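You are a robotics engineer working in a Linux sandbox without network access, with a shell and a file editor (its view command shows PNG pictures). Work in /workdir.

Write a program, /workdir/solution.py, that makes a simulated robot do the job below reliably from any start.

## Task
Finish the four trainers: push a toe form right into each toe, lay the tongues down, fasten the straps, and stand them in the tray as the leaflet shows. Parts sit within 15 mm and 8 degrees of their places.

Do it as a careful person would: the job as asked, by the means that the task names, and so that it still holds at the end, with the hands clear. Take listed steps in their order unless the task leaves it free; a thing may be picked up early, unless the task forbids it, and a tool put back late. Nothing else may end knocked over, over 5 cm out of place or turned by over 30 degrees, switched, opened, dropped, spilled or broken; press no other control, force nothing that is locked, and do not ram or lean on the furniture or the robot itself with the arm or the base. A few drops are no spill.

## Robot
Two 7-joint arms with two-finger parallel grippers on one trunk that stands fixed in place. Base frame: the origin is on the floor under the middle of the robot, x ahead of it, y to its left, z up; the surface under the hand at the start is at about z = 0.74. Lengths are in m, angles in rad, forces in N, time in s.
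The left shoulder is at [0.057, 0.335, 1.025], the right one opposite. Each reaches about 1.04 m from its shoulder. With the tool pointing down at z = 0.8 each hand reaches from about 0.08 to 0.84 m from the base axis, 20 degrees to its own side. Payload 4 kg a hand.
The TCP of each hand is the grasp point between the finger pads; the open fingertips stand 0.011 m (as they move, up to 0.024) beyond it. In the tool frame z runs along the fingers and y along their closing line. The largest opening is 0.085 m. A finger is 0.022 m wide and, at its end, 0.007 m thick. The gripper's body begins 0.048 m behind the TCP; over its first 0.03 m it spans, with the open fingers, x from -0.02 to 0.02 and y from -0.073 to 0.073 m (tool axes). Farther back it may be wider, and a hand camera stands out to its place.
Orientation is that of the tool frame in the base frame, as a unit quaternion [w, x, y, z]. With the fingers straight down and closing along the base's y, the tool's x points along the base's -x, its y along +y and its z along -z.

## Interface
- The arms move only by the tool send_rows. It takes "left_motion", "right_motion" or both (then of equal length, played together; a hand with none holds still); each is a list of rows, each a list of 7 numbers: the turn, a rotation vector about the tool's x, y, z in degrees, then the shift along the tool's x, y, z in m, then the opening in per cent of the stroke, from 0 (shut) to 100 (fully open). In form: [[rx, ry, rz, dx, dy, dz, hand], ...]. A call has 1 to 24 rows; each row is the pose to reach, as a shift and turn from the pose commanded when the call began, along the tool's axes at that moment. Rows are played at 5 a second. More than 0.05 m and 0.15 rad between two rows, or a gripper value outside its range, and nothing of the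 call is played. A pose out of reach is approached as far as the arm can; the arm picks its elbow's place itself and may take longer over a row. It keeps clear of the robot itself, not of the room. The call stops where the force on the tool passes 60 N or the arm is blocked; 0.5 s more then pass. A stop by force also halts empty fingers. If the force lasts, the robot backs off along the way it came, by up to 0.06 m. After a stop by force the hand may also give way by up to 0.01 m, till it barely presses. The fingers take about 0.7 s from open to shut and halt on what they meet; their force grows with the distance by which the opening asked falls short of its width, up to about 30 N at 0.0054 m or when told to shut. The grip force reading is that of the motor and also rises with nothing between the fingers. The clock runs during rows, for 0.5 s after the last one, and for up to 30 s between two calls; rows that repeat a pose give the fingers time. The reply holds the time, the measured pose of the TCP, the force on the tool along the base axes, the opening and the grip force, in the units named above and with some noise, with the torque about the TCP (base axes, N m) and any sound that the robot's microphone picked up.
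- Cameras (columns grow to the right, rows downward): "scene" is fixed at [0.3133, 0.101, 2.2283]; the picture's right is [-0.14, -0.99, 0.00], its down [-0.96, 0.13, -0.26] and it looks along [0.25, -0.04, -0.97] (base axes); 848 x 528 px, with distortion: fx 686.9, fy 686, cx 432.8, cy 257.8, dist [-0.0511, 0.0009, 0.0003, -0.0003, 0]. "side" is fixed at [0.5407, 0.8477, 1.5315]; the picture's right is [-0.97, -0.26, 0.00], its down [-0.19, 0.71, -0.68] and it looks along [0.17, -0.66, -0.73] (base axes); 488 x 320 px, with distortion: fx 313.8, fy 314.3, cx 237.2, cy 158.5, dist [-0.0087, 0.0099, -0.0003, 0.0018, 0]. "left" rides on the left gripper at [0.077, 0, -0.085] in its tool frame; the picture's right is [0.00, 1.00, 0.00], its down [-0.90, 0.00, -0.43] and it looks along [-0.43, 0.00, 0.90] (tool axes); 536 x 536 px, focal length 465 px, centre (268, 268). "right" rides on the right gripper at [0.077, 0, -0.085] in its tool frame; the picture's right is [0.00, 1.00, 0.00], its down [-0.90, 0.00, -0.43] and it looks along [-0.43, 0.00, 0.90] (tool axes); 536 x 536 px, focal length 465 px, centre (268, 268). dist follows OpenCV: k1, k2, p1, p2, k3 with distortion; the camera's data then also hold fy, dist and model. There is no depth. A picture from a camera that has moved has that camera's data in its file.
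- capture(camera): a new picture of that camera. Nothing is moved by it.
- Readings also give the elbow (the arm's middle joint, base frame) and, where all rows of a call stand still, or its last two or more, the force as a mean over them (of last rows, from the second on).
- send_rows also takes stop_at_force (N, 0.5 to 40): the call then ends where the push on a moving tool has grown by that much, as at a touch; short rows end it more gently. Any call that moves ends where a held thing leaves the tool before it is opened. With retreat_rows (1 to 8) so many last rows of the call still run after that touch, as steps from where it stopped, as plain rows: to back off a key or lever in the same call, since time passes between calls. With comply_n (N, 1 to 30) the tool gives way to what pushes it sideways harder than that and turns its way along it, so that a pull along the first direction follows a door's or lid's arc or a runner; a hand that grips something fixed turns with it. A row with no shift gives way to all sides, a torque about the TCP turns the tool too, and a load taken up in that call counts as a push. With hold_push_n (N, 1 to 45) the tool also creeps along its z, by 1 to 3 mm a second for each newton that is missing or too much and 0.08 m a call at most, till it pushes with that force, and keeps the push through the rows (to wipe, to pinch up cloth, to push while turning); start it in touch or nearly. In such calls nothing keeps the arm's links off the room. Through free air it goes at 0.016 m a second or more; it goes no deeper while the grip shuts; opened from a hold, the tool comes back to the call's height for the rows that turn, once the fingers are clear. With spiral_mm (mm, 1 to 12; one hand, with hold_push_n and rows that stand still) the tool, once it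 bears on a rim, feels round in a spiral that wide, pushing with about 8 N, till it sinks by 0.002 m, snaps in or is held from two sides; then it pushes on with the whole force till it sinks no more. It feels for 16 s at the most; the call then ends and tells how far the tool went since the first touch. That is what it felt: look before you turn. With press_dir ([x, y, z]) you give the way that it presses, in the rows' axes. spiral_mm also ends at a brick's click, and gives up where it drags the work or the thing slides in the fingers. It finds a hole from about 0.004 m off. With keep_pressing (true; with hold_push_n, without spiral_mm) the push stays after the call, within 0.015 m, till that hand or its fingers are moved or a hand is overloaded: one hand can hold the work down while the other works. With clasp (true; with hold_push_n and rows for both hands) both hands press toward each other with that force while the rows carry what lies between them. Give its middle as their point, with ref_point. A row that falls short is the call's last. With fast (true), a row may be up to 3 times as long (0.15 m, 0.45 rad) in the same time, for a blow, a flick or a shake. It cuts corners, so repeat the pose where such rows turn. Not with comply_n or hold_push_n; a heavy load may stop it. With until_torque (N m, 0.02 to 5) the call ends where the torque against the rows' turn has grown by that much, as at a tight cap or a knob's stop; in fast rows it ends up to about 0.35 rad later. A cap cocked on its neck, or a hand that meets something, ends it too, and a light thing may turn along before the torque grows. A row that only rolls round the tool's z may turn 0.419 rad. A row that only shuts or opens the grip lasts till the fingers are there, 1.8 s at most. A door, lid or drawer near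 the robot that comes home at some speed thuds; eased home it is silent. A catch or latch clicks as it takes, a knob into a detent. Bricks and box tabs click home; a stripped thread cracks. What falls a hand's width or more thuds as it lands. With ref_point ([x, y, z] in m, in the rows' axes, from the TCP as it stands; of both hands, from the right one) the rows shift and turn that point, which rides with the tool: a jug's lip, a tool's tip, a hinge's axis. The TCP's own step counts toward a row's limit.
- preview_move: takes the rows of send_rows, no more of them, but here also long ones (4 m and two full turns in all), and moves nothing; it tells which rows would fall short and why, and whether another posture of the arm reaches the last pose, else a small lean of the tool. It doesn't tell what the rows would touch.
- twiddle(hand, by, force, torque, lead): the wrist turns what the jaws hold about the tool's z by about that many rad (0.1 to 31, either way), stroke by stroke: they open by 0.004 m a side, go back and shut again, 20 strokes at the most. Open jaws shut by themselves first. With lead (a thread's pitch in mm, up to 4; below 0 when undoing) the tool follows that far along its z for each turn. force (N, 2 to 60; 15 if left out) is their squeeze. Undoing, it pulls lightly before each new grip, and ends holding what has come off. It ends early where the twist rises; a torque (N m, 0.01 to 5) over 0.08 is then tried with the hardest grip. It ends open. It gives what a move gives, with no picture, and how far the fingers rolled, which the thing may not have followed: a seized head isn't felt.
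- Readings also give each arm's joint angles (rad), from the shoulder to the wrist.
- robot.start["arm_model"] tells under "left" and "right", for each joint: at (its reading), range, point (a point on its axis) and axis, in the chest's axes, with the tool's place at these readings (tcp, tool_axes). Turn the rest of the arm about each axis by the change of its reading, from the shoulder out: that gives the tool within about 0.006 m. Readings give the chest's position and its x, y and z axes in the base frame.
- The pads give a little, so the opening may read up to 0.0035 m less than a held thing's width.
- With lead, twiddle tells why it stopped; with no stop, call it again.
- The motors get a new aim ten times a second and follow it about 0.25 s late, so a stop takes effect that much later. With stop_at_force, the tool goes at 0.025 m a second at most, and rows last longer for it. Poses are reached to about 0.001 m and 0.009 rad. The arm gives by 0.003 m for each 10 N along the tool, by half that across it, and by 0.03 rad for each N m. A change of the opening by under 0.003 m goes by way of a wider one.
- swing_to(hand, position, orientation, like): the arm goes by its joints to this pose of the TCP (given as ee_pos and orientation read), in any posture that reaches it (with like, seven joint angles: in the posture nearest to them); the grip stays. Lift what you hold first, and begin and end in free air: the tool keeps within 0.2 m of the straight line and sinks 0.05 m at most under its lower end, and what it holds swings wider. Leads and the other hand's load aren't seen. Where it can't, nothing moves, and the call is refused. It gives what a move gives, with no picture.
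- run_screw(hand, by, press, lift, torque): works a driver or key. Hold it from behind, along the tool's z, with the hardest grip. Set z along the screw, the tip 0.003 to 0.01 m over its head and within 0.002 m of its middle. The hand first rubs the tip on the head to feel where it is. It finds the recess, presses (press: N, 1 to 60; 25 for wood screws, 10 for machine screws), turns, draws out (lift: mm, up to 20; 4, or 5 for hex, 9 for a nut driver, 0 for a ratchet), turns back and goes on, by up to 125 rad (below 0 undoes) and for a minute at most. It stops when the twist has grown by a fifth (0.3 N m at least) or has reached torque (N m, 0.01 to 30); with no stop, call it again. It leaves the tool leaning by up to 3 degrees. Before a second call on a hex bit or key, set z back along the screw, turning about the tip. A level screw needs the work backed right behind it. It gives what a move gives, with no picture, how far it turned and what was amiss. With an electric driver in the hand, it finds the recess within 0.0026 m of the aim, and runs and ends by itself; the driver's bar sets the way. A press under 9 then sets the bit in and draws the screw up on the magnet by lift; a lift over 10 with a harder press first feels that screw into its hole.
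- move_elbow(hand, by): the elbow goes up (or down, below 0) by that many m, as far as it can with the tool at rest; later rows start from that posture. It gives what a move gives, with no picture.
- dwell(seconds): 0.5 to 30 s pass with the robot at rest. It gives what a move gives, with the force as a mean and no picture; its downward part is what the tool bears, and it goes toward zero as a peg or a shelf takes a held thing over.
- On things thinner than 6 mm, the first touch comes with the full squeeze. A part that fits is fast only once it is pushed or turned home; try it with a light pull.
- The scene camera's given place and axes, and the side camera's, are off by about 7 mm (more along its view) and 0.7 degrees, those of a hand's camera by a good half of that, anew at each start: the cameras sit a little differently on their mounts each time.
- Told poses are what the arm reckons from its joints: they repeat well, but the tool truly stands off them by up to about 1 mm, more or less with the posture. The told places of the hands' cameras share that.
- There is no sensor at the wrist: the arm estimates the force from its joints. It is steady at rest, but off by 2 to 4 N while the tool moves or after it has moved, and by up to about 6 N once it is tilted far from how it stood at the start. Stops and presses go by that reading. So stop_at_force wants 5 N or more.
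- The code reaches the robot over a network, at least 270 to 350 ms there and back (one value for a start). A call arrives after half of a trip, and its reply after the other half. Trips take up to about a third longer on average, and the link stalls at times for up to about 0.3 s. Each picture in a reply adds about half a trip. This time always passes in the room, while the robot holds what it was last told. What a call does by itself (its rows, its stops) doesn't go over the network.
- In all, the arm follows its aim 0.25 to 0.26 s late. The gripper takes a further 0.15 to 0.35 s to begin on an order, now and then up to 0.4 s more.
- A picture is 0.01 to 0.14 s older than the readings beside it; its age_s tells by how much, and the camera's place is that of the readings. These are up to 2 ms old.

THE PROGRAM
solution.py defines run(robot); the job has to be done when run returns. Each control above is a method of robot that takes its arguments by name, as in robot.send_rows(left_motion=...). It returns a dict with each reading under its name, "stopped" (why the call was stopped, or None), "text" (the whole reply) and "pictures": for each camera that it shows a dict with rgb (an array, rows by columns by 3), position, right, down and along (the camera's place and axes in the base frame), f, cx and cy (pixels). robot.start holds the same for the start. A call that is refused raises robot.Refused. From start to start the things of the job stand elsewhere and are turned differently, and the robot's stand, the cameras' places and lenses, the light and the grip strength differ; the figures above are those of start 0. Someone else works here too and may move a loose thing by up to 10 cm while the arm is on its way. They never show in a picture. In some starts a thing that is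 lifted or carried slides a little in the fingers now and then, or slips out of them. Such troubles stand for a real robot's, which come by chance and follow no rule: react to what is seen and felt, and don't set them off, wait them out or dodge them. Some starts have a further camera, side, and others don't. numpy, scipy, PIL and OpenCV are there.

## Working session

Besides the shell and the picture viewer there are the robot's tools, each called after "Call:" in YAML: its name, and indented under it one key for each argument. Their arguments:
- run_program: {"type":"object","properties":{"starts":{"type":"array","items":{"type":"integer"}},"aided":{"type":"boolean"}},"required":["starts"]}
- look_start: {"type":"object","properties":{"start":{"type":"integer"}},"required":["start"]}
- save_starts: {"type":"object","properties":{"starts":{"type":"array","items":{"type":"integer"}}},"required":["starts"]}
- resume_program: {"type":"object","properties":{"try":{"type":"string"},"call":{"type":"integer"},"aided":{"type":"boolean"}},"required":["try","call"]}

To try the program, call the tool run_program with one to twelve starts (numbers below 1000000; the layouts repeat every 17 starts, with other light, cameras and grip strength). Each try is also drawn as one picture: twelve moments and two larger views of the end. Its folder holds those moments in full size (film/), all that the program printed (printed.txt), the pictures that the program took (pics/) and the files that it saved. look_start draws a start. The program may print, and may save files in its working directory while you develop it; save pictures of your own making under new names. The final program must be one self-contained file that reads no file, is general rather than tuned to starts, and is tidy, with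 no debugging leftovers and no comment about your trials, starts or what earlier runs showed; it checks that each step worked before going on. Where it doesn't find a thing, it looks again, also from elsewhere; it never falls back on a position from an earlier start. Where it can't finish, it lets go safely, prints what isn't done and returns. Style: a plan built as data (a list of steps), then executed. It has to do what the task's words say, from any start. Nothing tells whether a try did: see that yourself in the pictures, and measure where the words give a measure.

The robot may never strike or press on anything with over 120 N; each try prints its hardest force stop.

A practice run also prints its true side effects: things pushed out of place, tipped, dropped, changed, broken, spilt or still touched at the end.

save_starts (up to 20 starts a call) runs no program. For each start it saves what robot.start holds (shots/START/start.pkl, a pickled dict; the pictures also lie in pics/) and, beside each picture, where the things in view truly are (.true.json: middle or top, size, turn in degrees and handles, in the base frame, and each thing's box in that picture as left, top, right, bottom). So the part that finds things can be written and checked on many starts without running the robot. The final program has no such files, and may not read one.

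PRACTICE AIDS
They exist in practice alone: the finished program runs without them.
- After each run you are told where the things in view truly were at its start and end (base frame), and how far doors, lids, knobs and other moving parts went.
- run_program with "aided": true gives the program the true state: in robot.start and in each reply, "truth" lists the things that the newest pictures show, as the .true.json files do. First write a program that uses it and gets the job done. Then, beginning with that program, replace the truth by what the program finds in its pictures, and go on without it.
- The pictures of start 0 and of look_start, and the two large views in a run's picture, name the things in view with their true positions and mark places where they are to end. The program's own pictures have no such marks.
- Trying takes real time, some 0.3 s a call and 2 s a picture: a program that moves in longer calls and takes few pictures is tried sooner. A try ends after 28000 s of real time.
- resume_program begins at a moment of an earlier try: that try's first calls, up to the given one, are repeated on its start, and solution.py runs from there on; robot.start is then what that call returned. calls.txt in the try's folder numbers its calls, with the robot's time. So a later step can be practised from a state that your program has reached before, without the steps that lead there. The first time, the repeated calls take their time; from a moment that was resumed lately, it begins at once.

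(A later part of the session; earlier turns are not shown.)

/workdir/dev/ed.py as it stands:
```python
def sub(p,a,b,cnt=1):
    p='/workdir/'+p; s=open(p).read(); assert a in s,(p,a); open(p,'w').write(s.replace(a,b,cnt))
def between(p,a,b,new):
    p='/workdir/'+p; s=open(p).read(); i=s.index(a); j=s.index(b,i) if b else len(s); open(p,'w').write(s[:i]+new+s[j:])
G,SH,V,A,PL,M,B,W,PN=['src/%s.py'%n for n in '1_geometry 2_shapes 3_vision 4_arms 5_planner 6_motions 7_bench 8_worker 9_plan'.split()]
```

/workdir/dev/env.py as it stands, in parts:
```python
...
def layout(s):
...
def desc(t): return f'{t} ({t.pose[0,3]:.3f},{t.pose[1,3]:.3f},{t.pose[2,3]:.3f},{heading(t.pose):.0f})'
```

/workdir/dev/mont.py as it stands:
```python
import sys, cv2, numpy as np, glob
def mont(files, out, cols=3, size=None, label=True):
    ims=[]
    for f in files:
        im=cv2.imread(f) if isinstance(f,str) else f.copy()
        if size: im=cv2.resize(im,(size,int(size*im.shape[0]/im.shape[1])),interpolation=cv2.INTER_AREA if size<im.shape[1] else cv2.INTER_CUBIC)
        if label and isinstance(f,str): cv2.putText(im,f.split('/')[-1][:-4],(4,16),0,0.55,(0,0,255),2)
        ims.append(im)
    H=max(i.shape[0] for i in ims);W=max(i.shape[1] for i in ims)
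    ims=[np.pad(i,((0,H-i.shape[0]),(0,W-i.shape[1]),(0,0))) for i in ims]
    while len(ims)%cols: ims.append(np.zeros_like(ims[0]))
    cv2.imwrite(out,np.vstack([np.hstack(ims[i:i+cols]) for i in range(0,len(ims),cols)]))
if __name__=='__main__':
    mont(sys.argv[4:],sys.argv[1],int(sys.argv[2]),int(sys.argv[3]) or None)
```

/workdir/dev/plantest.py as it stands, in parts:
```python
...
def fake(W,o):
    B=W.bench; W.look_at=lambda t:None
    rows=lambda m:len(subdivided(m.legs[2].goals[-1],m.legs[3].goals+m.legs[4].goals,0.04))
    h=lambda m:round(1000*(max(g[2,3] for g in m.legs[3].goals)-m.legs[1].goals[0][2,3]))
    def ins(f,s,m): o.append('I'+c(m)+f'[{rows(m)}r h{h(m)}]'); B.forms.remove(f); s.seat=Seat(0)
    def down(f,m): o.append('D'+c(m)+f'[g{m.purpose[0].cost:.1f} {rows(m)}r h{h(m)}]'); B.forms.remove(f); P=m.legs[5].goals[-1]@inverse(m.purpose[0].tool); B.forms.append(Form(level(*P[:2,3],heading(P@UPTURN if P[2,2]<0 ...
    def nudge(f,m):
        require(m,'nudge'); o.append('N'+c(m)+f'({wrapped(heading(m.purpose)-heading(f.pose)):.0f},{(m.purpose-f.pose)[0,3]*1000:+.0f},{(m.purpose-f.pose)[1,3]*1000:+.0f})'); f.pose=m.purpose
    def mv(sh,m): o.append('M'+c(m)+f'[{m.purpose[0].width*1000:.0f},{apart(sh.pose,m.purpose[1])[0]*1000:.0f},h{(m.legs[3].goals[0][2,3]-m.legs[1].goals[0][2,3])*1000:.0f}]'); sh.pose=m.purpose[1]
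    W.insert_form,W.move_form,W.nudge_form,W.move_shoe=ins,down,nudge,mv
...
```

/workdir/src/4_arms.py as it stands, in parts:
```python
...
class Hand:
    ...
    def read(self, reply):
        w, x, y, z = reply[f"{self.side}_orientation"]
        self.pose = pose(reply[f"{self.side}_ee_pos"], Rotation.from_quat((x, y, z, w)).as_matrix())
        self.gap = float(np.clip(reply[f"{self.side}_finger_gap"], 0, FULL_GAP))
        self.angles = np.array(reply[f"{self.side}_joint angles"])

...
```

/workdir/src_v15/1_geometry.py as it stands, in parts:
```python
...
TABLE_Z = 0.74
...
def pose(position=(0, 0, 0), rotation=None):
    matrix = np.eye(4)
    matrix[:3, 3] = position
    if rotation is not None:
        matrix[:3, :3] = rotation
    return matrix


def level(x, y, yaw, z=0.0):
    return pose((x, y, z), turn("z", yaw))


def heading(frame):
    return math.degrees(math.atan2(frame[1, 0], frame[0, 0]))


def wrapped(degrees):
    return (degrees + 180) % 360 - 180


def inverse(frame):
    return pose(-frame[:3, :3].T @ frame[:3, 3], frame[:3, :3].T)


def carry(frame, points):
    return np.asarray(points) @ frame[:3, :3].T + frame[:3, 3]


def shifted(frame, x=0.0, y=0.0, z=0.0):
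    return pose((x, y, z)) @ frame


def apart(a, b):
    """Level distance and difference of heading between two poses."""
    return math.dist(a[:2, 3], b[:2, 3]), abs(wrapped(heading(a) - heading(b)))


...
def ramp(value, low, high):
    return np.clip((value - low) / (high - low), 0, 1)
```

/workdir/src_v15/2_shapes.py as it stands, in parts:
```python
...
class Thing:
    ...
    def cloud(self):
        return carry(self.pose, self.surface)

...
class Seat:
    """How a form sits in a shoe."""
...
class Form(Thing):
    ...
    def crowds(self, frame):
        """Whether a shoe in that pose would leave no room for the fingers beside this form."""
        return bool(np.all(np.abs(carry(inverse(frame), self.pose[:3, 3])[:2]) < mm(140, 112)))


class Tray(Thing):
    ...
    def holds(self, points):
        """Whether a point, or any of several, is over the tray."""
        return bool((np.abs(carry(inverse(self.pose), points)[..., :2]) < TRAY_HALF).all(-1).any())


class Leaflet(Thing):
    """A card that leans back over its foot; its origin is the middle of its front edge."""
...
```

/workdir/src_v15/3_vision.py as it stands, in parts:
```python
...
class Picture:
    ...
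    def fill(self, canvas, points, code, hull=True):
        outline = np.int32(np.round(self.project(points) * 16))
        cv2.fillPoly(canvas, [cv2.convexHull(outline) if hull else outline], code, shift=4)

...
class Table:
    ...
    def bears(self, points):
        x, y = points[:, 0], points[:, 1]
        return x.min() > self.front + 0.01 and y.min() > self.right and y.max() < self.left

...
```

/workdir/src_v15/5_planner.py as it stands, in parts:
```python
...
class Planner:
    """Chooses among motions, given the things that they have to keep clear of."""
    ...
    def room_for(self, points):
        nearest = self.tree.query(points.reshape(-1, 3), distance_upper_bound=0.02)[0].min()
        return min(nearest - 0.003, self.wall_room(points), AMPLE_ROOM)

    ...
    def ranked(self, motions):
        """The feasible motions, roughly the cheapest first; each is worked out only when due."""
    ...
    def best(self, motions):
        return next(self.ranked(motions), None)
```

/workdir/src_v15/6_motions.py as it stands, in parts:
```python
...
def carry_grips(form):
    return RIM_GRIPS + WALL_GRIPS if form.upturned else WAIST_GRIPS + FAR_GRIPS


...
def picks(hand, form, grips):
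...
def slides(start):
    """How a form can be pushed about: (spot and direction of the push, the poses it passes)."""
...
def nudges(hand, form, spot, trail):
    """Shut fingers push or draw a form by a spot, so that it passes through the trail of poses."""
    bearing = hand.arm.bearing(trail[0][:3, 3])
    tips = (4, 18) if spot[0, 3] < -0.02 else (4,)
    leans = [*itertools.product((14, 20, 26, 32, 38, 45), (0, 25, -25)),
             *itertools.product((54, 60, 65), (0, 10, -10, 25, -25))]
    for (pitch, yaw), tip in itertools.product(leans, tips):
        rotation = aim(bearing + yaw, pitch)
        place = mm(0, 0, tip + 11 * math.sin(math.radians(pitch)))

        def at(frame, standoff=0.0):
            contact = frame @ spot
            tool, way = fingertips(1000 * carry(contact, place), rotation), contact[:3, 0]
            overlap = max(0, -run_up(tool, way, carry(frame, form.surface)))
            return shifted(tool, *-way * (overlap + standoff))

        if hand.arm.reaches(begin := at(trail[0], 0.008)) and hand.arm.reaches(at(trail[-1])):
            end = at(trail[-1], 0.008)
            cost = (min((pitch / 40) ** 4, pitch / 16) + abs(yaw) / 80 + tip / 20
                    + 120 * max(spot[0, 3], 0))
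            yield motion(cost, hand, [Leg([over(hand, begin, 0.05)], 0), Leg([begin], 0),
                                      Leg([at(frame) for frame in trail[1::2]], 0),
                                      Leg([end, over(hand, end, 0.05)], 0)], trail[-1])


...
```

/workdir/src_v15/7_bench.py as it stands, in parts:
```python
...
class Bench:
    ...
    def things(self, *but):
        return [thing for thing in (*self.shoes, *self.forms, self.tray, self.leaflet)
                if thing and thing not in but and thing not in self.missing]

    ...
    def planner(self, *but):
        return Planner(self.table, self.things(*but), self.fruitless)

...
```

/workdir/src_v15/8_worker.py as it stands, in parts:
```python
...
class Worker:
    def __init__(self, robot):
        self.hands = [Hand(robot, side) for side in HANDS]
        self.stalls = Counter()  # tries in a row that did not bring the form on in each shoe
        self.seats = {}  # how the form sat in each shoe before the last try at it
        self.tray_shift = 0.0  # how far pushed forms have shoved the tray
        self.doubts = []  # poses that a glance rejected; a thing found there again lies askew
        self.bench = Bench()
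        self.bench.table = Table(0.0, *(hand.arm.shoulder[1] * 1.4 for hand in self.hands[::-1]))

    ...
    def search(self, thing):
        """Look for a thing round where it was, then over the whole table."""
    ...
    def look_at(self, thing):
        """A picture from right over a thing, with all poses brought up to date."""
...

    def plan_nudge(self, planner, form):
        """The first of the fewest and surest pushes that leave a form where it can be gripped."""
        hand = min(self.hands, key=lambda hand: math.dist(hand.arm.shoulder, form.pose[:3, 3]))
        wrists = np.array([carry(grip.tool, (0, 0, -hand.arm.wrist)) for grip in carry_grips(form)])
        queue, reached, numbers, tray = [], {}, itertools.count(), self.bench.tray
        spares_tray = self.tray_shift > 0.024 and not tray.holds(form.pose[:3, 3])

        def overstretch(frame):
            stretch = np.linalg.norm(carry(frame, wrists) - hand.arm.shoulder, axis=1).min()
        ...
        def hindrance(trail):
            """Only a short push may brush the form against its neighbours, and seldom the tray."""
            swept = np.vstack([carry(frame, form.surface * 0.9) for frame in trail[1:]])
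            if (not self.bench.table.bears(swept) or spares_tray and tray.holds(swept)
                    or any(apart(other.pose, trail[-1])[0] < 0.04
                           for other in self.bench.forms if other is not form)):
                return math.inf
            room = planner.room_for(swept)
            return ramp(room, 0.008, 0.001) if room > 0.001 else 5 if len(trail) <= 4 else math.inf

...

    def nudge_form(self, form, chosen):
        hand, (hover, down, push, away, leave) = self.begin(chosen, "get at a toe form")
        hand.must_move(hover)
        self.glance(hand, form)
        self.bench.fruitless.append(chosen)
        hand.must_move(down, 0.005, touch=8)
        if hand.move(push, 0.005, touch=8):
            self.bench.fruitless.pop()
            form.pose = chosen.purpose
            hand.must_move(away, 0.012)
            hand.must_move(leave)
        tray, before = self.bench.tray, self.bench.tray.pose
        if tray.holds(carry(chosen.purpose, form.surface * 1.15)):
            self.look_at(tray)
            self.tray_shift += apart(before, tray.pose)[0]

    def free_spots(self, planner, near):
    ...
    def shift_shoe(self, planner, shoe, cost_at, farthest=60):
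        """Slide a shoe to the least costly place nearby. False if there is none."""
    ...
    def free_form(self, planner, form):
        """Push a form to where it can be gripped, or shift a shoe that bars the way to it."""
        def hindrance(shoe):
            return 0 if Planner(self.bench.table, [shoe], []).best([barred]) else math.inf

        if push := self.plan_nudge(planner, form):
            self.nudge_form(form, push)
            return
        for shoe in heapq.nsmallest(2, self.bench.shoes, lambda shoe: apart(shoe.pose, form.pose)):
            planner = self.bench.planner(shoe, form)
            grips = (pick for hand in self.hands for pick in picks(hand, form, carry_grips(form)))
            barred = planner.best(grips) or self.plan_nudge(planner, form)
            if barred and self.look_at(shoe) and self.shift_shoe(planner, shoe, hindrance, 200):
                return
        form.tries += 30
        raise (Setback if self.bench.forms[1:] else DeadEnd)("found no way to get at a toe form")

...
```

```bash
cd /workdir/dev && cat > mc.py <<'E'
"""mc.py variant : crosswise forms near the tray, moved by a co-worker; crude contact model"""
import sys,glob
VAR=sys.argv[1]
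src=''.join(open(f).read() for f in sorted(glob.glob('/workdir/src/*.py')))
import env
from plantest import *
from multiprocessing import Pool
import importlib
if VAR!='base':
    code=open(f'/workdir/dev/var_{VAR}.py').read(); exec(code,env.__dict__)
def setup(s):
    R,shoes,forms,tray,table=layout(s); W=Worker(R); B=W.bench; B.table,B.shoes,B.forms,B.tray=table,shoes,forms,tray
    B.leaflet=Leaflet(pickle.load(open('/workdir/dev/leaflets.pkl','rb'))[s]); B.leaflet.pose[0,3]=max(B.leaflet.pose[0,3],0.915)
    return W,B
def cases():
    rng=np.random.default_rng(int(sys.argv[2]) if len(sys.argv)>2 else 0); out=[]
    for s in (1,4,5,6,7,8,10,13,16,0,3,12):
        W,B=setup(s)
        for f in sorted(B.forms,key=lambda f:apart(f.pose,B.tray.pose)[0])[:2]:
            if abs(abs(heading(f.pose))-90)>30: continue
            P=B.planner(f); got=[f.pose]
            while len(got)<(4 if s not in(0,3,12) else 2):
                a,d=rng.uniform(0,6.283),rng.uniform(0.04,0.08); p=shifted(f.pose,d*math.cos(a),d*math.sin(a))
                if P.room_for(Form(p).cloud())>0.003 and not B.tray.holds(Form(p).cloud()): got.append(p)
            out+=[(s,p) for p in got]
    return out
def one(a):
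    i,(s,p)=a; W,B=setup(s); f=Form(p); B.forms=[f]; rng=np.random.default_rng(i); o=[]; fake(W,o); t0=time.process_time(); T0=B.tray.pose
    shoe=min(B.shoes,key=lambda x:apart(x.pose,p)[0])
    for x in B.shoes: x.seat=None if x is shoe else Seat(0)
    def nudge(f,m):
        a,b=f.pose,m.purpose; d=(b-a)[:2,3]; w=wrapped(heading(b)-heading(a)); L=np.linalg.norm(d); u=d/L
        d=d*rng.uniform(0.9,1.15)+rng.normal(0,0.08*L,2); w=w*rng.uniform(0.8,1.1)+rng.normal(0,60*L)
        f.pose=level(*(a[:2,3]+d),heading(a)+w,a[2,3]); tag=''
        for t in B.things(f):
            n=0; before=t.pose
            while n<40 and (t.holds(f.cloud()) if t is B.tray else Planner(B.table,[t],[]).room_for(f.cloud())<0):
                r=(f.pose-t.pose)[:2,3]; sw=(r[0]*u[1]-r[1]*u[0])/0.14**2*0.3 if t is B.tray else 0
                t.pose=level(*(t.pose[:2,3]+0.001*u),heading(t.pose)+math.degrees(sw*0.001),t.pose[2,3]); n+=1
            if n: tag+=f'!{type(t).__name__[0]}{n}'
            if t is B.tray: W.tray_shift+=n/1000
        o.append(f'N({w:.0f},{d[0]*1000:.0f},{d[1]*1000:.0f}){tag}')
    class Done(Exception): pass
    def down(f,*m): o.append('G%.1f'%m[-1].purpose[0].cost); raise Done
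    W.nudge_form=nudge; W.move_form=W.insert_form=down; ok=False
    for _ in range(2):
        try: W.fill(shoe)
        except Done: ok=True; break
        except Setback as e:
            o.append(str(e)[:20])
            if isinstance(e,DeadEnd): break
    return i,s,desc(Form(p)),ok,round(apart(T0,B.tray.pose)[0]*1000),' '.join(o),round(time.process_time()-t0)
if __name__=='__main__':
    C=list(enumerate(cases()))
    if len(sys.argv)>3: C=[C[int(k)] for k in sys.argv[3].split(',')]
    with Pool(2) as p: res=p.map(one,C,1)
    pickle.dump(res,open(f'cache/mc_{VAR}.pkl','wb'))
    for r in res:
        if not r[3] or r[4]>8 or '!L' in r[5] or len(sys.argv)>3: print(*r)
    print(VAR,len(res),'fail',sum(not r[3] for r in res),'tray>8',sum(r[4]>8 for r in res),'max',max(r[4] for r in res),'nudges',sum(r[5].count('N(') for r in res),'shoe moves',sum(r[5].count('M') for r in res),'cpu',sum(r[6] for r in res))
E
time OMP_NUM_THREADS=1 OPENBLAS_NUM_THREADS=1 timeout 575 python3 mc.py base | cut -c1-260
```

```text
1 1 form (0.876,0.208,0.740,-88) True 38 N(20,-16,-6)!T9 N(1,-29,-10)!T29 G1.0 12
4 1 form (0.887,-0.142,0.740,90) True 14 N(-17,-19,9) N(1,12,48) N(-20,-14,11)!T14 G0.8 26
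6 1 form (0.870,-0.088,0.740,90) False 32 N(-16,-20,-0)!T11 N(3,-28,12)!T21 Mr0.2[73,0,h8] found no way to get  21
16 5 form (0.892,0.302,0.740,-89) True 37 N(18,-16,-5) N(-1,-24,-10)!T16 N(1,-29,-9)!T21 Ml0.6[73,20,h8] N(2,-8,26)!S12 Ml0.2[73,0,h8] N(0,-11,29)!S34 G0.4 21
24 6 form (0.893,0.297,0.740,-91) False 43 N(17,-16,-7)!T1 N(-2,-29,-12)!T20 N(3,-27,-6)!T20 Ml0.6[73,20,h8] N(1,-10,26)!S13!T9 Ml2.5[73,49,h8] N(0,-8,25)!T1 Ml4.6[73,101,h40] N(-0,-12,26)!S15 Ml11.0[8,184,h0] got no toe form into found no way to reac 27
26 6 form (0.885,0.257,0.740,-91) True 37 N(20,-21,-4)!T13 N(2,-30,-11)!T24 N(-3,21,-43) G1.2 9
27 6 form (0.896,0.237,0.740,-91) True 26 N(17,-17,-4) N(-2,-32,-6)!T26 N(2,13,-101) N(-2,8,-28) N(14,19,15) N(19,-16,-13) G0.4 12
33 8 form (0.886,-0.068,0.740,88) False 32 N(-17,-18,7)!T7 N(0,-28,11)!T25 found no way to get  12
34 8 form (0.890,-0.056,0.740,88) True 39 N(3,-12,-63) N(-1,-33,-0)!T18 N(-2,-33,-1)!T21 Mr0.8[73,30,h8] N(-1,1,-62)!S3 N(-1,-3,-26)!S5 N(-14,-24,7)!S40 G0.2 25
47 10 form (0.959,0.383,0.740,-88) True 0 N(31,-37,-29)!L6 N(19,24,30) G0.0 2
base 70 fail 3 tray>8 9 max 43 nudges 104 shoe moves 8 cpu 361
real	3m11.254s
user	6m6.673s
sys	0m0.345s
```

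```bash
cd /workdir/dev && cat > var_a.py <<'E'
def plan_nudges(self, planner, form, rough):
        """The fewest and surest pushes that bring a form within a grip, followed by that grip."""
        hand = min(self.hands, key=lambda hand: math.dist(hand.arm.shoulder, form.pose[:3, 3]))
        wrists = np.array([carry(grip.tool, (0, 0, -hand.arm.wrist)) for grip in carry_grips(form)])
        queue, reached, numbers, tray = [], {}, itertools.count(), self.bench.tray
        spares_tray = (not rough or self.tray_shift > 0.018) and not tray.holds(form.pose[:3, 3])

        def overstretch(frame):
            stretch = np.linalg.norm(carry(frame, wrists) - hand.arm.shoulder, axis=1).min()
            return max(0, stretch + 0.05 - hand.arm.reach)

        def branch(start, spent, pushes):
            for spot, trail in slides(start):
                outlook = 3 + 100 * overstretch(trail[-1])
                heapq.heappush(queue, (spent + outlook, next(numbers), pushes, (spent, spot, trail)))

        def hindrance(trail):
            """Only a short push may brush the form against its neighbours, and seldom the tray."""
            swept = np.vstack([carry(frame, form.surface * 0.9) for frame in trail[1:]])
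            if (not self.bench.table.bears(swept) or spares_tray and tray.holds(swept)
                    or any(apart(other.pose, trail[-1])[0] < 0.04
                           for other in self.bench.forms if other is not form)):
                return math.inf
            room = planner.room_for(swept)
            return ramp(room, 0.008, 0.001) if room > 0.001 else 5 if len(trail) <= 4 else math.inf

        branch(form.pose, 0, [])
        while queue and len(reached) < 150:
            *_, pushes, slide = heapq.heappop(queue)
            if not slide:
                return pushes
            spent, spot, trail = slide
            cell = (*np.round(trail[-1][:2, 3] / 0.015), round(heading(trail[-1]) / 12))
            if (cell in reached or math.isinf(spent := spent + hindrance(trail))
                    or not (push := planner.best(nudges(hand, form, spot, trail)))):
                continue
            spent, reached[cell] = spent + push.cost / 2, pushes + [push]
            grips = list(itertools.takewhile(bool, (
                planner.best(picks(hand, replace(form, pose=frame), carry_grips(form)))
                for frame in trail[:-3:-1])))
            if grips:
                outlook = sum(grip.cost for grip in grips) / 3 + 4 * (2 - len(grips))
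                heapq.heappush(queue, (spent + outlook, next(numbers), reached[cell] + grips[:1], None))
            branch(trail[-1], spent + 1, reached[cell])
        sure = [pushes for *_, pushes, slide in sorted(queue) if not slide]
        harmless = ([first] for first, *_ in reached.values()
                    if overstretch(first.purpose) <= max(0, overstretch(form.pose) - 0.004))
        return next(itertools.chain(sure, harmless if rough else ()), [])

def free_form(self, planner, form):
        """Push a form to where it can be gripped, or shift a shoe that bars the way to it."""
        def hindrance(shoe):
            alone = Planner(self.bench.table, [shoe], [])
            rooms = [alone.room_for(carry(push.purpose, form.surface)) for push in barred[:-1]]
            clear = min(rooms, default=1) > 0.004 and all(alone.best([move]) for move in barred)
            return 0 if clear else math.inf

        for rough in (False, True):
            if pushes := self.plan_nudges(self.bench.planner(form), form, rough):
                self.nudge_form(form, pushes[0])
                return
            for shoe in heapq.nsmallest(2, self.bench.shoes, lambda shoe: apart(shoe.pose, form.pose)):
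                planner = self.bench.planner(shoe, form)
                grips = (pick for hand in self.hands for pick in picks(hand, form, carry_grips(form)))
                barred = list(itertools.islice(planner.ranked(grips), 1)) or self.plan_nudges(planner, form, rough)
                if barred and hindrance(shoe) and self.look_at(shoe) and self.shift_shoe(planner, shoe, hindrance, 200):
                    return
        form.tries += 30
        raise (Setback if self.bench.forms[1:] else DeadEnd)("found no way to get at a toe form")
Worker.plan_nudges,Worker.free_form=plan_nudges,free_form
E
sed -i 's/W.look_at=lambda t:None/W.look_at=lambda t:True/' plantest.py
export OMP_NUM_THREADS=1 OPENBLAS_NUM_THREADS=1; K=1,4,6,16,24,26,27,33,34; time python3 mc.py base 0 $K | cut -c1-260;  time timeout 400 python3 mc.py a 0 $K | cut -c1-260
```

```text
1 1 form (0.876,0.208,0.740,-88) True 38 N(20,-16,-6)!T9 N(1,-29,-10)!T29 G1.0 11
4 1 form (0.887,-0.142,0.740,90) True 14 N(-17,-19,9) N(1,12,48) N(-20,-14,11)!T14 G0.8 24
6 1 form (0.870,-0.088,0.740,90) True 32 N(-16,-20,-0)!T11 N(3,-28,12)!T21 Mr0.2[73,0,h8] Mr0.7[73,25,h8] N(-2,8,27) N(8,16,81) N(40,44,14) G0.8 29
16 5 form (0.892,0.302,0.740,-89) True 37 N(18,-16,-5) N(-1,-24,-10)!T16 N(1,-29,-9)!T21 Ml0.6[73,20,h8] N(2,-8,26)!S12 Ml0.2[73,0,h8] N(0,-11,29)!S34 G0.4 20
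24 6 form (0.893,0.297,0.740,-91) False 43 N(17,-16,-7)!T1 N(-2,-29,-12)!T20 N(3,-27,-6)!T20 Ml0.6[73,20,h8] N(1,-10,26)!S13!T9 Ml2.5[73,49,h8] N(0,-8,25)!T1 Ml4.6[73,101,h40] N(-0,-12,26)!S15 Ml11.0[8,184,h0] got no toe form into found no way to reac 26
26 6 form (0.885,0.257,0.740,-91) True 37 N(20,-21,-4)!T13 N(2,-30,-11)!T24 N(-3,21,-43) G1.2 8
27 6 form (0.896,0.237,0.740,-91) True 26 N(17,-17,-4) N(-2,-32,-6)!T26 N(2,13,-101) N(-2,8,-28) N(14,19,15) N(19,-16,-13) G0.4 11
33 8 form (0.886,-0.068,0.740,88) False 32 N(-17,-18,7)!T7 N(0,-28,11)!T25 found no way to get  12
34 8 form (0.890,-0.056,0.740,88) True 39 N(3,-12,-63) N(-1,-33,-0)!T18 N(-2,-33,-1)!T21 Mr0.8[73,30,h8] N(-1,1,-62)!S3 N(-1,-3,-26)!S5 N(-14,-24,7)!S40 G0.2 25
base 9 fail 2 tray>8 9 max 43 nudges 38 shoe moves 9 cpu 166
1 1 form (0.876,0.208,0.740,-88) True 0 N(3,5,-50) N(-40,35,-15) N(-24,-26,33) G0.8 13
4 1 form (0.887,-0.142,0.740,90) True 3 N(-17,-19,9) N(1,12,48) N(-3,13,33) N(-16,-17,12)!T3 G0.0 17
6 1 form (0.870,-0.088,0.740,90) True 0 N(-7,13,-111) N(-27,-24,19) G0.4 7
16 5 form (0.892,0.302,0.740,-89) True 0 N(-24,29,-9) N(-24,-20,26) G0.8 9
24 6 form (0.893,0.297,0.740,-91) True 0 N(-1,3,62) N(29,-27,-14) G2.8 7
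26 6 form (0.885,0.257,0.740,-91) True 0 N(7,-20,100) N(-49,46,-28) G0.8 6
27 6 form (0.896,0.237,0.740,-91) True 0 N(5,7,104) N(24,-29,-12) G1.8 6
33 8 form (0.886,-0.068,0.740,88) True 0 N(-8,-7,-87) N(1,-17,-83) N(-16,-16,9) G0.4 7
34 8 form (0.890,-0.056,0.740,88) True 0 N(3,-12,-63) N(-3,3,-96) N(-27,-28,14) G0.4 7
a 9 fail 0 tray>8 0 max 3 nudges 23 shoe moves 0 cpu 79
real	1m32.367s
user	2m47.737s
sys	0m0.169s

real	0m41.640s
user	1m20.301s
sys	0m0.148s
```

```bash
cd /workdir/dev && cat > nudges2.py <<'E'
import glob,re,math,numpy as np,collections
from env import *
S=[(np.round(sp[:2,3]*1000),len(tr)-1,tr[-1]) for sp,tr in slides(pose())]
rows=collections.defaultdict(list)
for f in sorted(glob.glob('/workdir/runs/0[345]*/printed.txt')):
    L=open(f).read().split('\n'); last=None
    for i,l in enumerate(L):
        m=re.search(r'saw form \(([-\d.]+),([-\d.]+),(-?\d+)\).*tilt(\d+)',l)
        if m: last=level(*map(float,m.groups()[:3])); tilt=int(m.group(4))
        m=re.search(r'#(\d+) t\d+ nudge_form form +-> \(([-\d.]+),([-\d.]+),(-?\d+)\).*yaw (-?\d+) tilt (\d+)',l)
        if m and last is not None and tilt<5:
            g=inverse(last)@level(*map(float,m.groups()[1:4])); k=min(S,key=lambda s:np.dot(apart(s[2],g),(1000,1)))
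            seg=[]
            for x in L[i+1:]:
                if 'saw' in x: break
                seg.append(x)
            if any('not where' in x for x in seg): continue
            mv=[re.search(r'-> \[ ?([-\d.]+) +([-\d.]+) +([-\d.]+) *\] yaw ([-\d.]+) tilt (\d+)',x) for x in seg if 'TRUE MOVE toe form' in x]
            r=inverse(last)@level(float(mv[0].group(1)),float(mv[0].group(2)),float(mv[0].group(4))+90) if mv else pose()
            rows[int(k[0][0])].append((f.split('/')[3],m.group(1),k[1],np.round([g[0,3]*1000,g[1,3]*1000,heading(g)]),np.round([r[0,3]*1000,r[1,3]*1000,heading(r)]),int(mv[0].group(5)) if mv else 0,'T' if any('stopped' in x for x in seg) else '',round(wrapped(float(m.group(5))-heading(last))),m.group(6)))
for x,v in sorted(rows.items()):
    e=np.array([[np.hypot(*(r[3]-r[4])[:2]),abs(wrapped((r[3]-r[4])[2]))] for r in v]); print('spot',x,len(v),np.percentile(e,[50,90],axis=0).T.round().ravel(),'tilted',sum(r[5]>10 for r in v))
    if x>0:
        for r in v[-9:]: print('    ',*r)
E
python3 nudges2.py
```

```text
spot -57 10 [5. 9. 2. 8.] tilted 0
spot -44 233 [ 6. 24.  5. 25.] tilted 5
spot -28 13 [11. 30. 11. 41.] tilted 0
spot 0 26 [ 5.  7.  2. 14.] tilted 1
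spot 24 26 [ 8. 17.  5. 28.] tilted 0
     048_start142 503 3 [ -6. -24. -13.] [-13. -21. -12.] 0  121 32
     048_start145 250 9 [-32. -66. -40.] [-40. -66. -26.] 0  -80 26
     048_start145 264 7 [-20. -54. -31.] [-16. -64.  -8.] 0  -57 38
     049_start138 167 7 [-22. -54. -31.] [-11. -68.  -5.] 0  -50 26
     049_start149 572 5 [-13. -41. -22.] [-18. -35. -24.] 0  112 26
     051_start189 209 7 [-21. -54. -31.] [-26. -55. -18.] 0  -75 26
     051_start189 223 5 [-12. -40. -22.] [-10. -47.  -4.] 0  -59 32
     051_start193 261 9 [-33. -66. -41.] [-21. -83.  -5.] 0 T -56 32
     051_start197 355 5 [-12. -40. -22.] [-18. -33. -23.] 0  96 26
spot 34 25 [12. 26. 20. 35.] tilted 0
     037_start158 304 5 [-19. -33. -26.] [-23. -28. -17.] 0  112 32
     038_start107 192 5 [-18. -34. -26.] [-22. -28. -19.] 0  113 32
     039_start150 185 7 [-30. -44. -36.] [-12. -37.  -7.] 0 T -72 26
     045_start163 383 7 [-29.  44.  36.] [-28.  56.  16.] 0  80 20
     047_start169 29 5 [-18. -33. -25.] [-23. -27. -23.] 0  97 26
     047_start169 200 9 [-42. -53. -46.] [-45. -77. -18.] 0  107 45
     047_start175 317 3 [-10. -21. -15.] [-15. -20. -12.] 0  113 32
     049_start149 474 3 [ -9. -21. -15.] [ -7. -25.  -6.] 0  132 38
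     051_start194 249 3 [ -9. -21. -16.] [-12. -17. -16.] 0  91 26
spot 51 8 [ 7. 17.  4. 11.] tilted 0
     034_start137 199 9 [-91.  -1.  -0.] [-85. -16.  10.] 0  -70 26
     036_start144 371 7 [-70.  -0.  -0.] [-65.  -3.   3.] 0  -56 32
     036_start146 440 9 [-90.   1.   0.] [-86.  17. -13.] 0  83 14
     039_start153 440 3 [-30.  -1.  -0.] [-28.  -0.   1.] 0  -97 14
     039_start157 47 3 [-30.   0.   0.] [-28.   4.  -5.] 0  91 20
     048_start144 266 7 [-70.  -0.  -0.] [-65.  -3.   3.] 0  -56 32
     051_start195 262 7 [-70.  -1.  -0.] [-64.  -5.   4.] 0  -56 32
     051_start197 341 9 [-89.  -0.  -0.] [-83.  17.  -9.] 0  82 20
```

```bash
cd /workdir/dev && python3 - <<'E'
from ed import *
sub(M,'''                    + 120 * max(spot[0, 3], 0))''','''                    + (30 + 4000 * abs(spot[1, 3])) * max(spot[0, 3], 0))''')
s=open('var_a.py').read()
b=s.replace("(not rough or self.tray_shift > 0.018) and not","not").replace("for rough in (False, True):","for rough in (True,):")
open('var_b.py','w').write(b)
E
export OMP_NUM_THREADS=1 OPENBLAS_NUM_THREADS=1; timeout 280 python3 mc.py b 0 | cut -c1-260;  timeout 280 python3 mc.py b 1 | cut -c1-260; cat far.py | head -30; grep -ln "hard2\?.pkl" *.py
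```

```text
47 10 form (0.959,0.383,0.740,-88) True 0 N(31,-37,-29)!L6 N(19,24,30) G0.0 2
b 70 fail 0 tray>8 0 max 2 nudges 94 shoe moves 0 cpu 280
51 13 form (0.922,0.311,0.740,-91) True 0 N(-48,44,-35)!L2 G3.0 2
b 70 fail 0 tray>8 0 max 2 nudges 97 shoe moves 0 cpu 351
import sys; sys.path.insert(0,'/workdir/dev')
from env import *
from multiprocessing import Pool
def setup(s):
    R,shoes,forms,tray,table=layout(s); W=Worker(R); B=W.bench; B.table,B.shoes,B.forms,B.tray=table,shoes,forms,tray
    B.leaflet=Leaflet(pickle.load(open('/workdir/dev/leaflets.pkl','rb'))[s]); B.leaflet.pose[0,3]=max(B.leaflet.pose[0,3],0.915)
    return W,B
def cases():
    rng=np.random.default_rng(1); out=[]
    for s in range(17):
        W,B=setup(s)
        for k,f in enumerate(B.forms):
            a0=rng.uniform(0,60)
            for a in np.radians(a0+np.arange(0,360,60)):
                r=rng.uniform(0.035,0.095); P=shifted(f.pose,r*math.cos(a),r*math.sin(a))@level(0,0,rng.uniform(-6,6))
                g=Form(P)
                if B.table.bears(g.cloud()) and B.planner(f).room_for(g.cloud())>0.006: out.append((s,k,P))
    return out
def one(case):
    s,k,P=case; W,B=setup(s); f=B.forms[k]; f.pose=P; o=[]; t0=time.process_time(); ok=False; d=desc(f)
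    for n in range(4):
        pl=B.planner(f)
        if pl.best(o_ for h in W.hands for o_ in picks(h,f,carry_grips(f))): ok=True; break
        m=W.plan_nudge(pl,f)
        if not m: break
        T=m.legs[1].goals[0]
        o.append(f'N{m.cost:.1f}p{math.degrees(math.acos(-T[2,2])):.0f}({wrapped(heading(m.purpose)-heading(f.pose)):.0f},{(m.purpose-f.pose)[0,3]*1000:+.0f},{(m.purpose-f.pose)[1,3]*1000:+.0f})'); f.pose=m.purpose
    return ok,len(o),f'{s}/{k} {d} {" ".join(o)} {"ok" if ok else "FAIL"} {time.process_time()-t0:.0f}s'
if __name__=='__main__':
    C=cases() if len(sys.argv)<2 else pickle.load(open(sys.argv[1],'rb')); print(len(C),flush=True); res=[]
far.py
```

```bash
cd /workdir/dev && python3 - <<'E'
from ed import *
between(W,'    def plan_nudge(self','    def nudge_form(self','''    def plan_nudges(self, planner, form):
        """The fewest and surest pushes that leave a form where it can be gripped, and that grip."""
        hand = min(self.hands, key=lambda hand: math.dist(hand.arm.shoulder, form.pose[:3, 3]))
        wrists = np.array([carry(grip.tool, (0, 0, -hand.arm.wrist)) for grip in carry_grips(form)])
        queue, reached, numbers, tray = [], {}, itertools.count(), self.bench.tray

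        def overstretch(frame):
            stretch = np.linalg.norm(carry(frame, wrists) - hand.arm.shoulder, axis=1).min()
            return max(0, stretch + 0.05 - hand.arm.reach)

        def consider(cost, motions, slide=None):
            heapq.heappush(queue, (cost, next(numbers), motions, slide))

        def branch(start, spent, pushes):
            for spot, trail in slides(start):
                consider(spent + 3 + 100 * overstretch(trail[-1]), pushes, (spent, spot, trail))

        def hindrance(trail):
            """Only a short push may brush the form against its neighbours, and never the tray."""
            swept = np.vstack([carry(frame, form.surface * 0.9) for frame in trail[1:]])
            if (not self.bench.table.bears(swept)
                    or tray.holds(swept) and not tray.holds(form.pose[:3, 3])
                    or any(apart(other.pose, trail[-1])[0] < 0.04
                           for other in self.bench.forms if other is not form)):
                return math.inf
            room = planner.room_for(swept)
            return ramp(room, 0.008, 0.001) if room > 0.001 else 5 if len(trail) <= 4 else math.inf

        branch(form.pose, 0, [])
        while queue and len(reached) < 150:
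            *_, motions, slide = heapq.heappop(queue)
            if not slide:
                return motions
            spent, spot, trail = slide
            cell = (*np.round(trail[-1][:2, 3] / 0.015), round(heading(trail[-1]) / 12))
            if (cell in reached or math.isinf(spent := spent + hindrance(trail))
                    or not (push := planner.best(nudges(hand, form, spot, trail)))):
                continue
            spent, reached[cell] = spent + push.cost / 2, motions + [push]
            grips = list(itertools.takewhile(bool, (
                planner.best(picks(hand, replace(form, pose=frame), carry_grips(form)))
                for frame in trail[:-3:-1])))
            if grips:
                outlook = sum(grip.cost for grip in grips) / 3 + 4 * (2 - len(grips))
                consider(spent + outlook, reached[cell] + grips[:1])
            branch(trail[-1], spent + 1, reached[cell])
        sure = [motions for *_, motions, slide in sorted(queue) if not slide]
        harmless = ([push] for push, *_ in reached.values()
                    if overstretch(push.purpose) <= max(0, overstretch(form.pose) - 0.004))
        return next(itertools.chain(sure, harmless), [])

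''')
sub(W,'''        tray, before = self.bench.tray, self.bench.tray.pose
        if tray.holds(carry(chosen.purpose, form.surface * 1.15)):
            self.look_at(tray)
            self.tray_shift += apart(before, tray.pose)[0]
''','''        if self.bench.tray.holds(carry(chosen.purpose, form.surface * 1.15)):
            self.look_at(self.bench.tray)
''')
sub(W,'''        self.tray_shift = 0.0  # how far pushed forms have shoved the tray
''','')
between(W,'''        def hindrance(shoe):
            return 0 if Planner''','        form.tries += 30','''        def hindrance(shoe):
            alone = Planner(self.bench.table, [shoe], [])
            clear = all(alone.best([move]) for move in barred) and all(
                alone.room_for(carry(push.purpose, form.surface)) > 0.004 for push in barred[:-1])
            return 0 if clear else math.inf

        if pushes := self.plan_nudges(planner, form):
            self.nudge_form(form, pushes[0])
            return
        for shoe in heapq.nsmallest(2, self.bench.shoes, lambda shoe: apart(shoe.pose, form.pose)):
            planner = self.bench.planner(shoe, form)
            grip = planner.best(option for hand in self.hands
                                for option in picks(hand, form, carry_grips(form)))
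            barred = [grip] if grip else self.plan_nudges(planner, form)
            if hindrance(shoe):
                self.look_at(shoe)
                if self.shift_shoe(planner, shoe, hindrance, 200):
                    return
''')
E
python3 - <<'E'
s=open('mc.py').read()
s=s.replace("if t is B.tray: W.tray_shift+=n/1000","if t is B.tray and hasattr(W,'tray_shift'): W.tray_shift+=n/1000")
s=s.replace("def one(a):",'''def anywhere(seed):
    rng=np.random.default_rng(seed); out=[]
    for s in list(range(17))*4:
        W,B=setup(s); B.forms=[]; P=B.planner()
        while True:
            p=level(rng.uniform(0.6,1.0),rng.uniform(-0.42,0.6),rng.uniform(0,360),TABLE_Z); f=Form(p,len(out)%2==1)
            near=Planner(B.table,[B.tray],[]).room_for(f.cloud())
            if B.table.bears(f.cloud()) and P.room_for(f.cloud())>-0.001 and not B.tray.holds(p[:3,3]) and near<0.008 and not any(f.crowds(x.pose) and apart(x.pose,p)[0]<0.06 for x in B.shoes): break
        out.append((s,p))
    return out
ANY=len(sys.argv)>2 and int(sys.argv[2])>=100
if ANY: cases=lambda: anywhere(int(sys.argv[2]))
def one(a):''').replace("f=Form(p); B.forms=[f]","f=Form(p,ANY and i%2==1); B.forms=[f]").replace("(t.holds(f.cloud()) if","(t.holds(carry(f.pose,f.surface*0.95)) if")
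open('mc.py','w').write(s)
e=open('env.py').read().replace("glob.glob('/workdir/src/*.py')","glob.glob('/workdir/'+__import__('os').environ.get('SRC','src')+'/*.py')"); open('env.py','w').write(e)
f=open('far.py').read().replace("m=W.plan_nudge(pl,f)","m=W.plan_nudge(pl,f) if hasattr(W,'plan_nudge') else (W.plan_nudges(pl,f) or [None])[0]"); open('far.py','w').write(f)
E
export OMP_NUM_THREADS=1 OPENBLAS_NUM_THREADS=1; timeout 290 python3 mc.py base 100 | cut -c1-220; SRC=src_v15 timeout 280 python3 mc.py base 100 | cut -c1-220; tail -8 far.py
```

```text
26 9 form (0.799,0.032,0.740,-70) False 0 found no way to get  7
30 13 form (0.864,0.091,0.740,-23) False 0 found no way to get  1
48 14 form (0.767,0.299,0.740,29) False 0 Ml1.1[73,40,h8] found no way to get  2
base 68 fail 3 tray>8 0 max 0 nudges 23 shoe moves 11 cpu 478
3 3 form (0.833,-0.056,0.740,-99) True 20 N(-1,-33,5)!T20 G1.2 12
4 4 form (0.857,0.240,0.740,61) True 28 N(-3,-30,21)!T28 G0.4 6
9 9 form (0.807,0.077,0.740,96) True 29 N(2,-33,-7)!T29 G1.2 13
17 0 form (0.814,0.119,0.740,-87) True 30 N(-3,-32,-3)!T30 G0.8 26
26 9 form (0.799,0.032,0.740,-70) False 40 N(2,-36,-8)!T40 found no way to get  10
29 12 form (0.651,-0.169,0.740,163) True 30 Mr1.5[73,30,h8] Mr0.5[73,15,h8] N(-12,11,20)!T30 G2.0 16
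30 13 form (0.864,0.091,0.740,-23) True 40 N(-1,28,-14)!T40 G1.0 6
48 14 form (0.767,0.299,0.740,29) True 40 Ml1.1[73,40,h8] N(0,-23,-14)!T40 G0.0 8
63 12 form (0.807,0.222,0.740,-98) True 9 N(16,-20,-4)!T9 G2.1 9
65 14 form (0.818,0.064,0.740,96) True 21 N(-1,-27,0)!T21 G1.2 7
base 68 fail 1 tray>8 10 max 40 nudges 18 shoe moves 10 cpu 424
    with Pool(2) as p:
        for c,r in zip(C,p.imap(one,C)):
            res.append(r)
            if not r[0] or r[1]>2 or len(sys.argv)>2: print(r[2],flush=True)
    print(Counter((r[0],r[1]) for r in res))
    if len(sys.argv)<2:
        pickle.dump([c for c,r in zip(C,res) if not r[0] or r[1]>2],open('/workdir/dev/hard.pkl','wb'))
        pickle.dump([c for c,r in zip(C,res) if r[0] and 0<r[1]<=2],open('/workdir/dev/easy.pkl','wb'))
```

```bash
cd /workdir; ls; wc -l src/*; cat dev/build.sh; cat dev/var_a.py | head -80
```

```text
dev
pics
runs
shots
solution.py
solution_v15.py
src
src_v1
src_v10
src_v11
src_v12
src_v13
src_v14
src_v15
src_v2
src_v3
src_v4
src_v5
src_v6
src_v7
src_v8
src_v9
start0
v
   147 src/1_geometry.py
   180 src/2_shapes.py
   505 src/3_vision.py
   210 src/4_arms.py
   235 src/5_planner.py
   334 src/6_motions.py
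   127 src/7_bench.py
   654 src/8_worker.py
    63 src/9_plan.py
  2455 total
#!/bin/bash
# build.sh [log] : concatenates src/ into solution.py, with the development logging if asked
cd /workdir; cat src/*.py > solution.py; for x in "$@"; do cat dev/$x.py >> solution.py; done; python3 -c "import ast;ast.parse(open('solution.py').read())" && wc -l solution.py
def plan_nudges(self, planner, form, rough):
        """The fewest and surest pushes that bring a form within a grip, followed by that grip."""
        hand = min(self.hands, key=lambda hand: math.dist(hand.arm.shoulder, form.pose[:3, 3]))
        wrists = np.array([carry(grip.tool, (0, 0, -hand.arm.wrist)) for grip in carry_grips(form)])
        queue, reached, numbers, tray = [], {}, itertools.count(), self.bench.tray
        spares_tray = (not rough or self.tray_shift > 0.018) and not tray.holds(form.pose[:3, 3])

        def overstretch(frame):
            stretch = np.linalg.norm(carry(frame, wrists) - hand.arm.shoulder, axis=1).min()
            return max(0, stretch + 0.05 - hand.arm.reach)

        def branch(start, spent, pushes):
            for spot, trail in slides(start):
                outlook = 3 + 100 * overstretch(trail[-1])
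                heapq.heappush(queue, (spent + outlook, next(numbers), pushes, (spent, spot, trail)))

        def hindrance(trail):
            """Only a short push may brush the form against its neighbours, and seldom the tray."""
            swept = np.vstack([carry(frame, form.surface * 0.9) for frame in trail[1:]])
            if (not self.bench.table.bears(swept) or spares_tray and tray.holds(swept)
                    or any(apart(other.pose, trail[-1])[0] < 0.04
                           for other in self.bench.forms if other is not form)):
                return math.inf
            room = planner.room_for(swept)
            return ramp(room, 0.008, 0.001) if room > 0.001 else 5 if len(trail) <= 4 else math.inf

        branch(form.pose, 0, [])
        while queue and len(reached) < 150:
            *_, pushes, slide = heapq.heappop(queue)
            if not slide:
                return pushes
            spent, spot, trail = slide
            cell = (*np.round(trail[-1][:2, 3] / 0.015), round(heading(trail[-1]) / 12))
            if (cell in reached or math.isinf(spent := spent + hindrance(trail))
                    or not (push := planner.best(nudges(hand, form, spot, trail)))):
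                continue
            spent, reached[cell] = spent + push.cost / 2, pushes + [push]
            grips = list(itertools.takewhile(bool, (
                planner.best(picks(hand, replace(form, pose=frame), carry_grips(form)))
                for frame in trail[:-3:-1])))
            if grips:
                outlook = sum(grip.cost for grip in grips) / 3 + 4 * (2 - len(grips))
                heapq.heappush(queue, (spent + outlook, next(numbers), reached[cell] + grips[:1], None))
            branch(trail[-1], spent + 1, reached[cell])
        sure = [pushes for *_, pushes, slide in sorted(queue) if not slide]
        harmless = ([first] for first, *_ in reached.values()
                    if overstretch(first.purpose) <= max(0, overstretch(form.pose) - 0.004))
        return next(itertools.chain(sure, harmless if rough else ()), [])

def free_form(self, planner, form):
        """Push a form to where it can be gripped, or shift a shoe that bars the way to it."""
        def hindrance(shoe):
            alone = Planner(self.bench.table, [shoe], [])
            rooms = [alone.room_for(carry(push.purpose, form.surface)) for push in barred[:-1]]
            clear = min(rooms, default=1) > 0.004 and all(alone.best([move]) for move in barred)
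            return 0 if clear else math.inf

        for rough in (False, True):
            if pushes := self.plan_nudges(self.bench.planner(form), form, rough):
                self.nudge_form(form, pushes[0])
                return
            for shoe in heapq.nsmallest(2, self.bench.shoes, lambda shoe: apart(shoe.pose, form.pose)):
                planner = self.bench.planner(shoe, form)
                grips = (pick for hand in self.hands for pick in picks(hand, form, carry_grips(form)))
                barred = list(itertools.islice(planner.ranked(grips), 1)) or self.plan_nudges(planner, form, rough)
                if barred and hindrance(shoe) and self.look_at(shoe) and self.shift_shoe(planner, shoe, hindrance, 200):
                    return
        form.tries += 30
        raise (Setback if self.bench.forms[1:] else DeadEnd)("found no way to get at a toe form")
Worker.plan_nudges,Worker.free_form=plan_nudges,free_form
```

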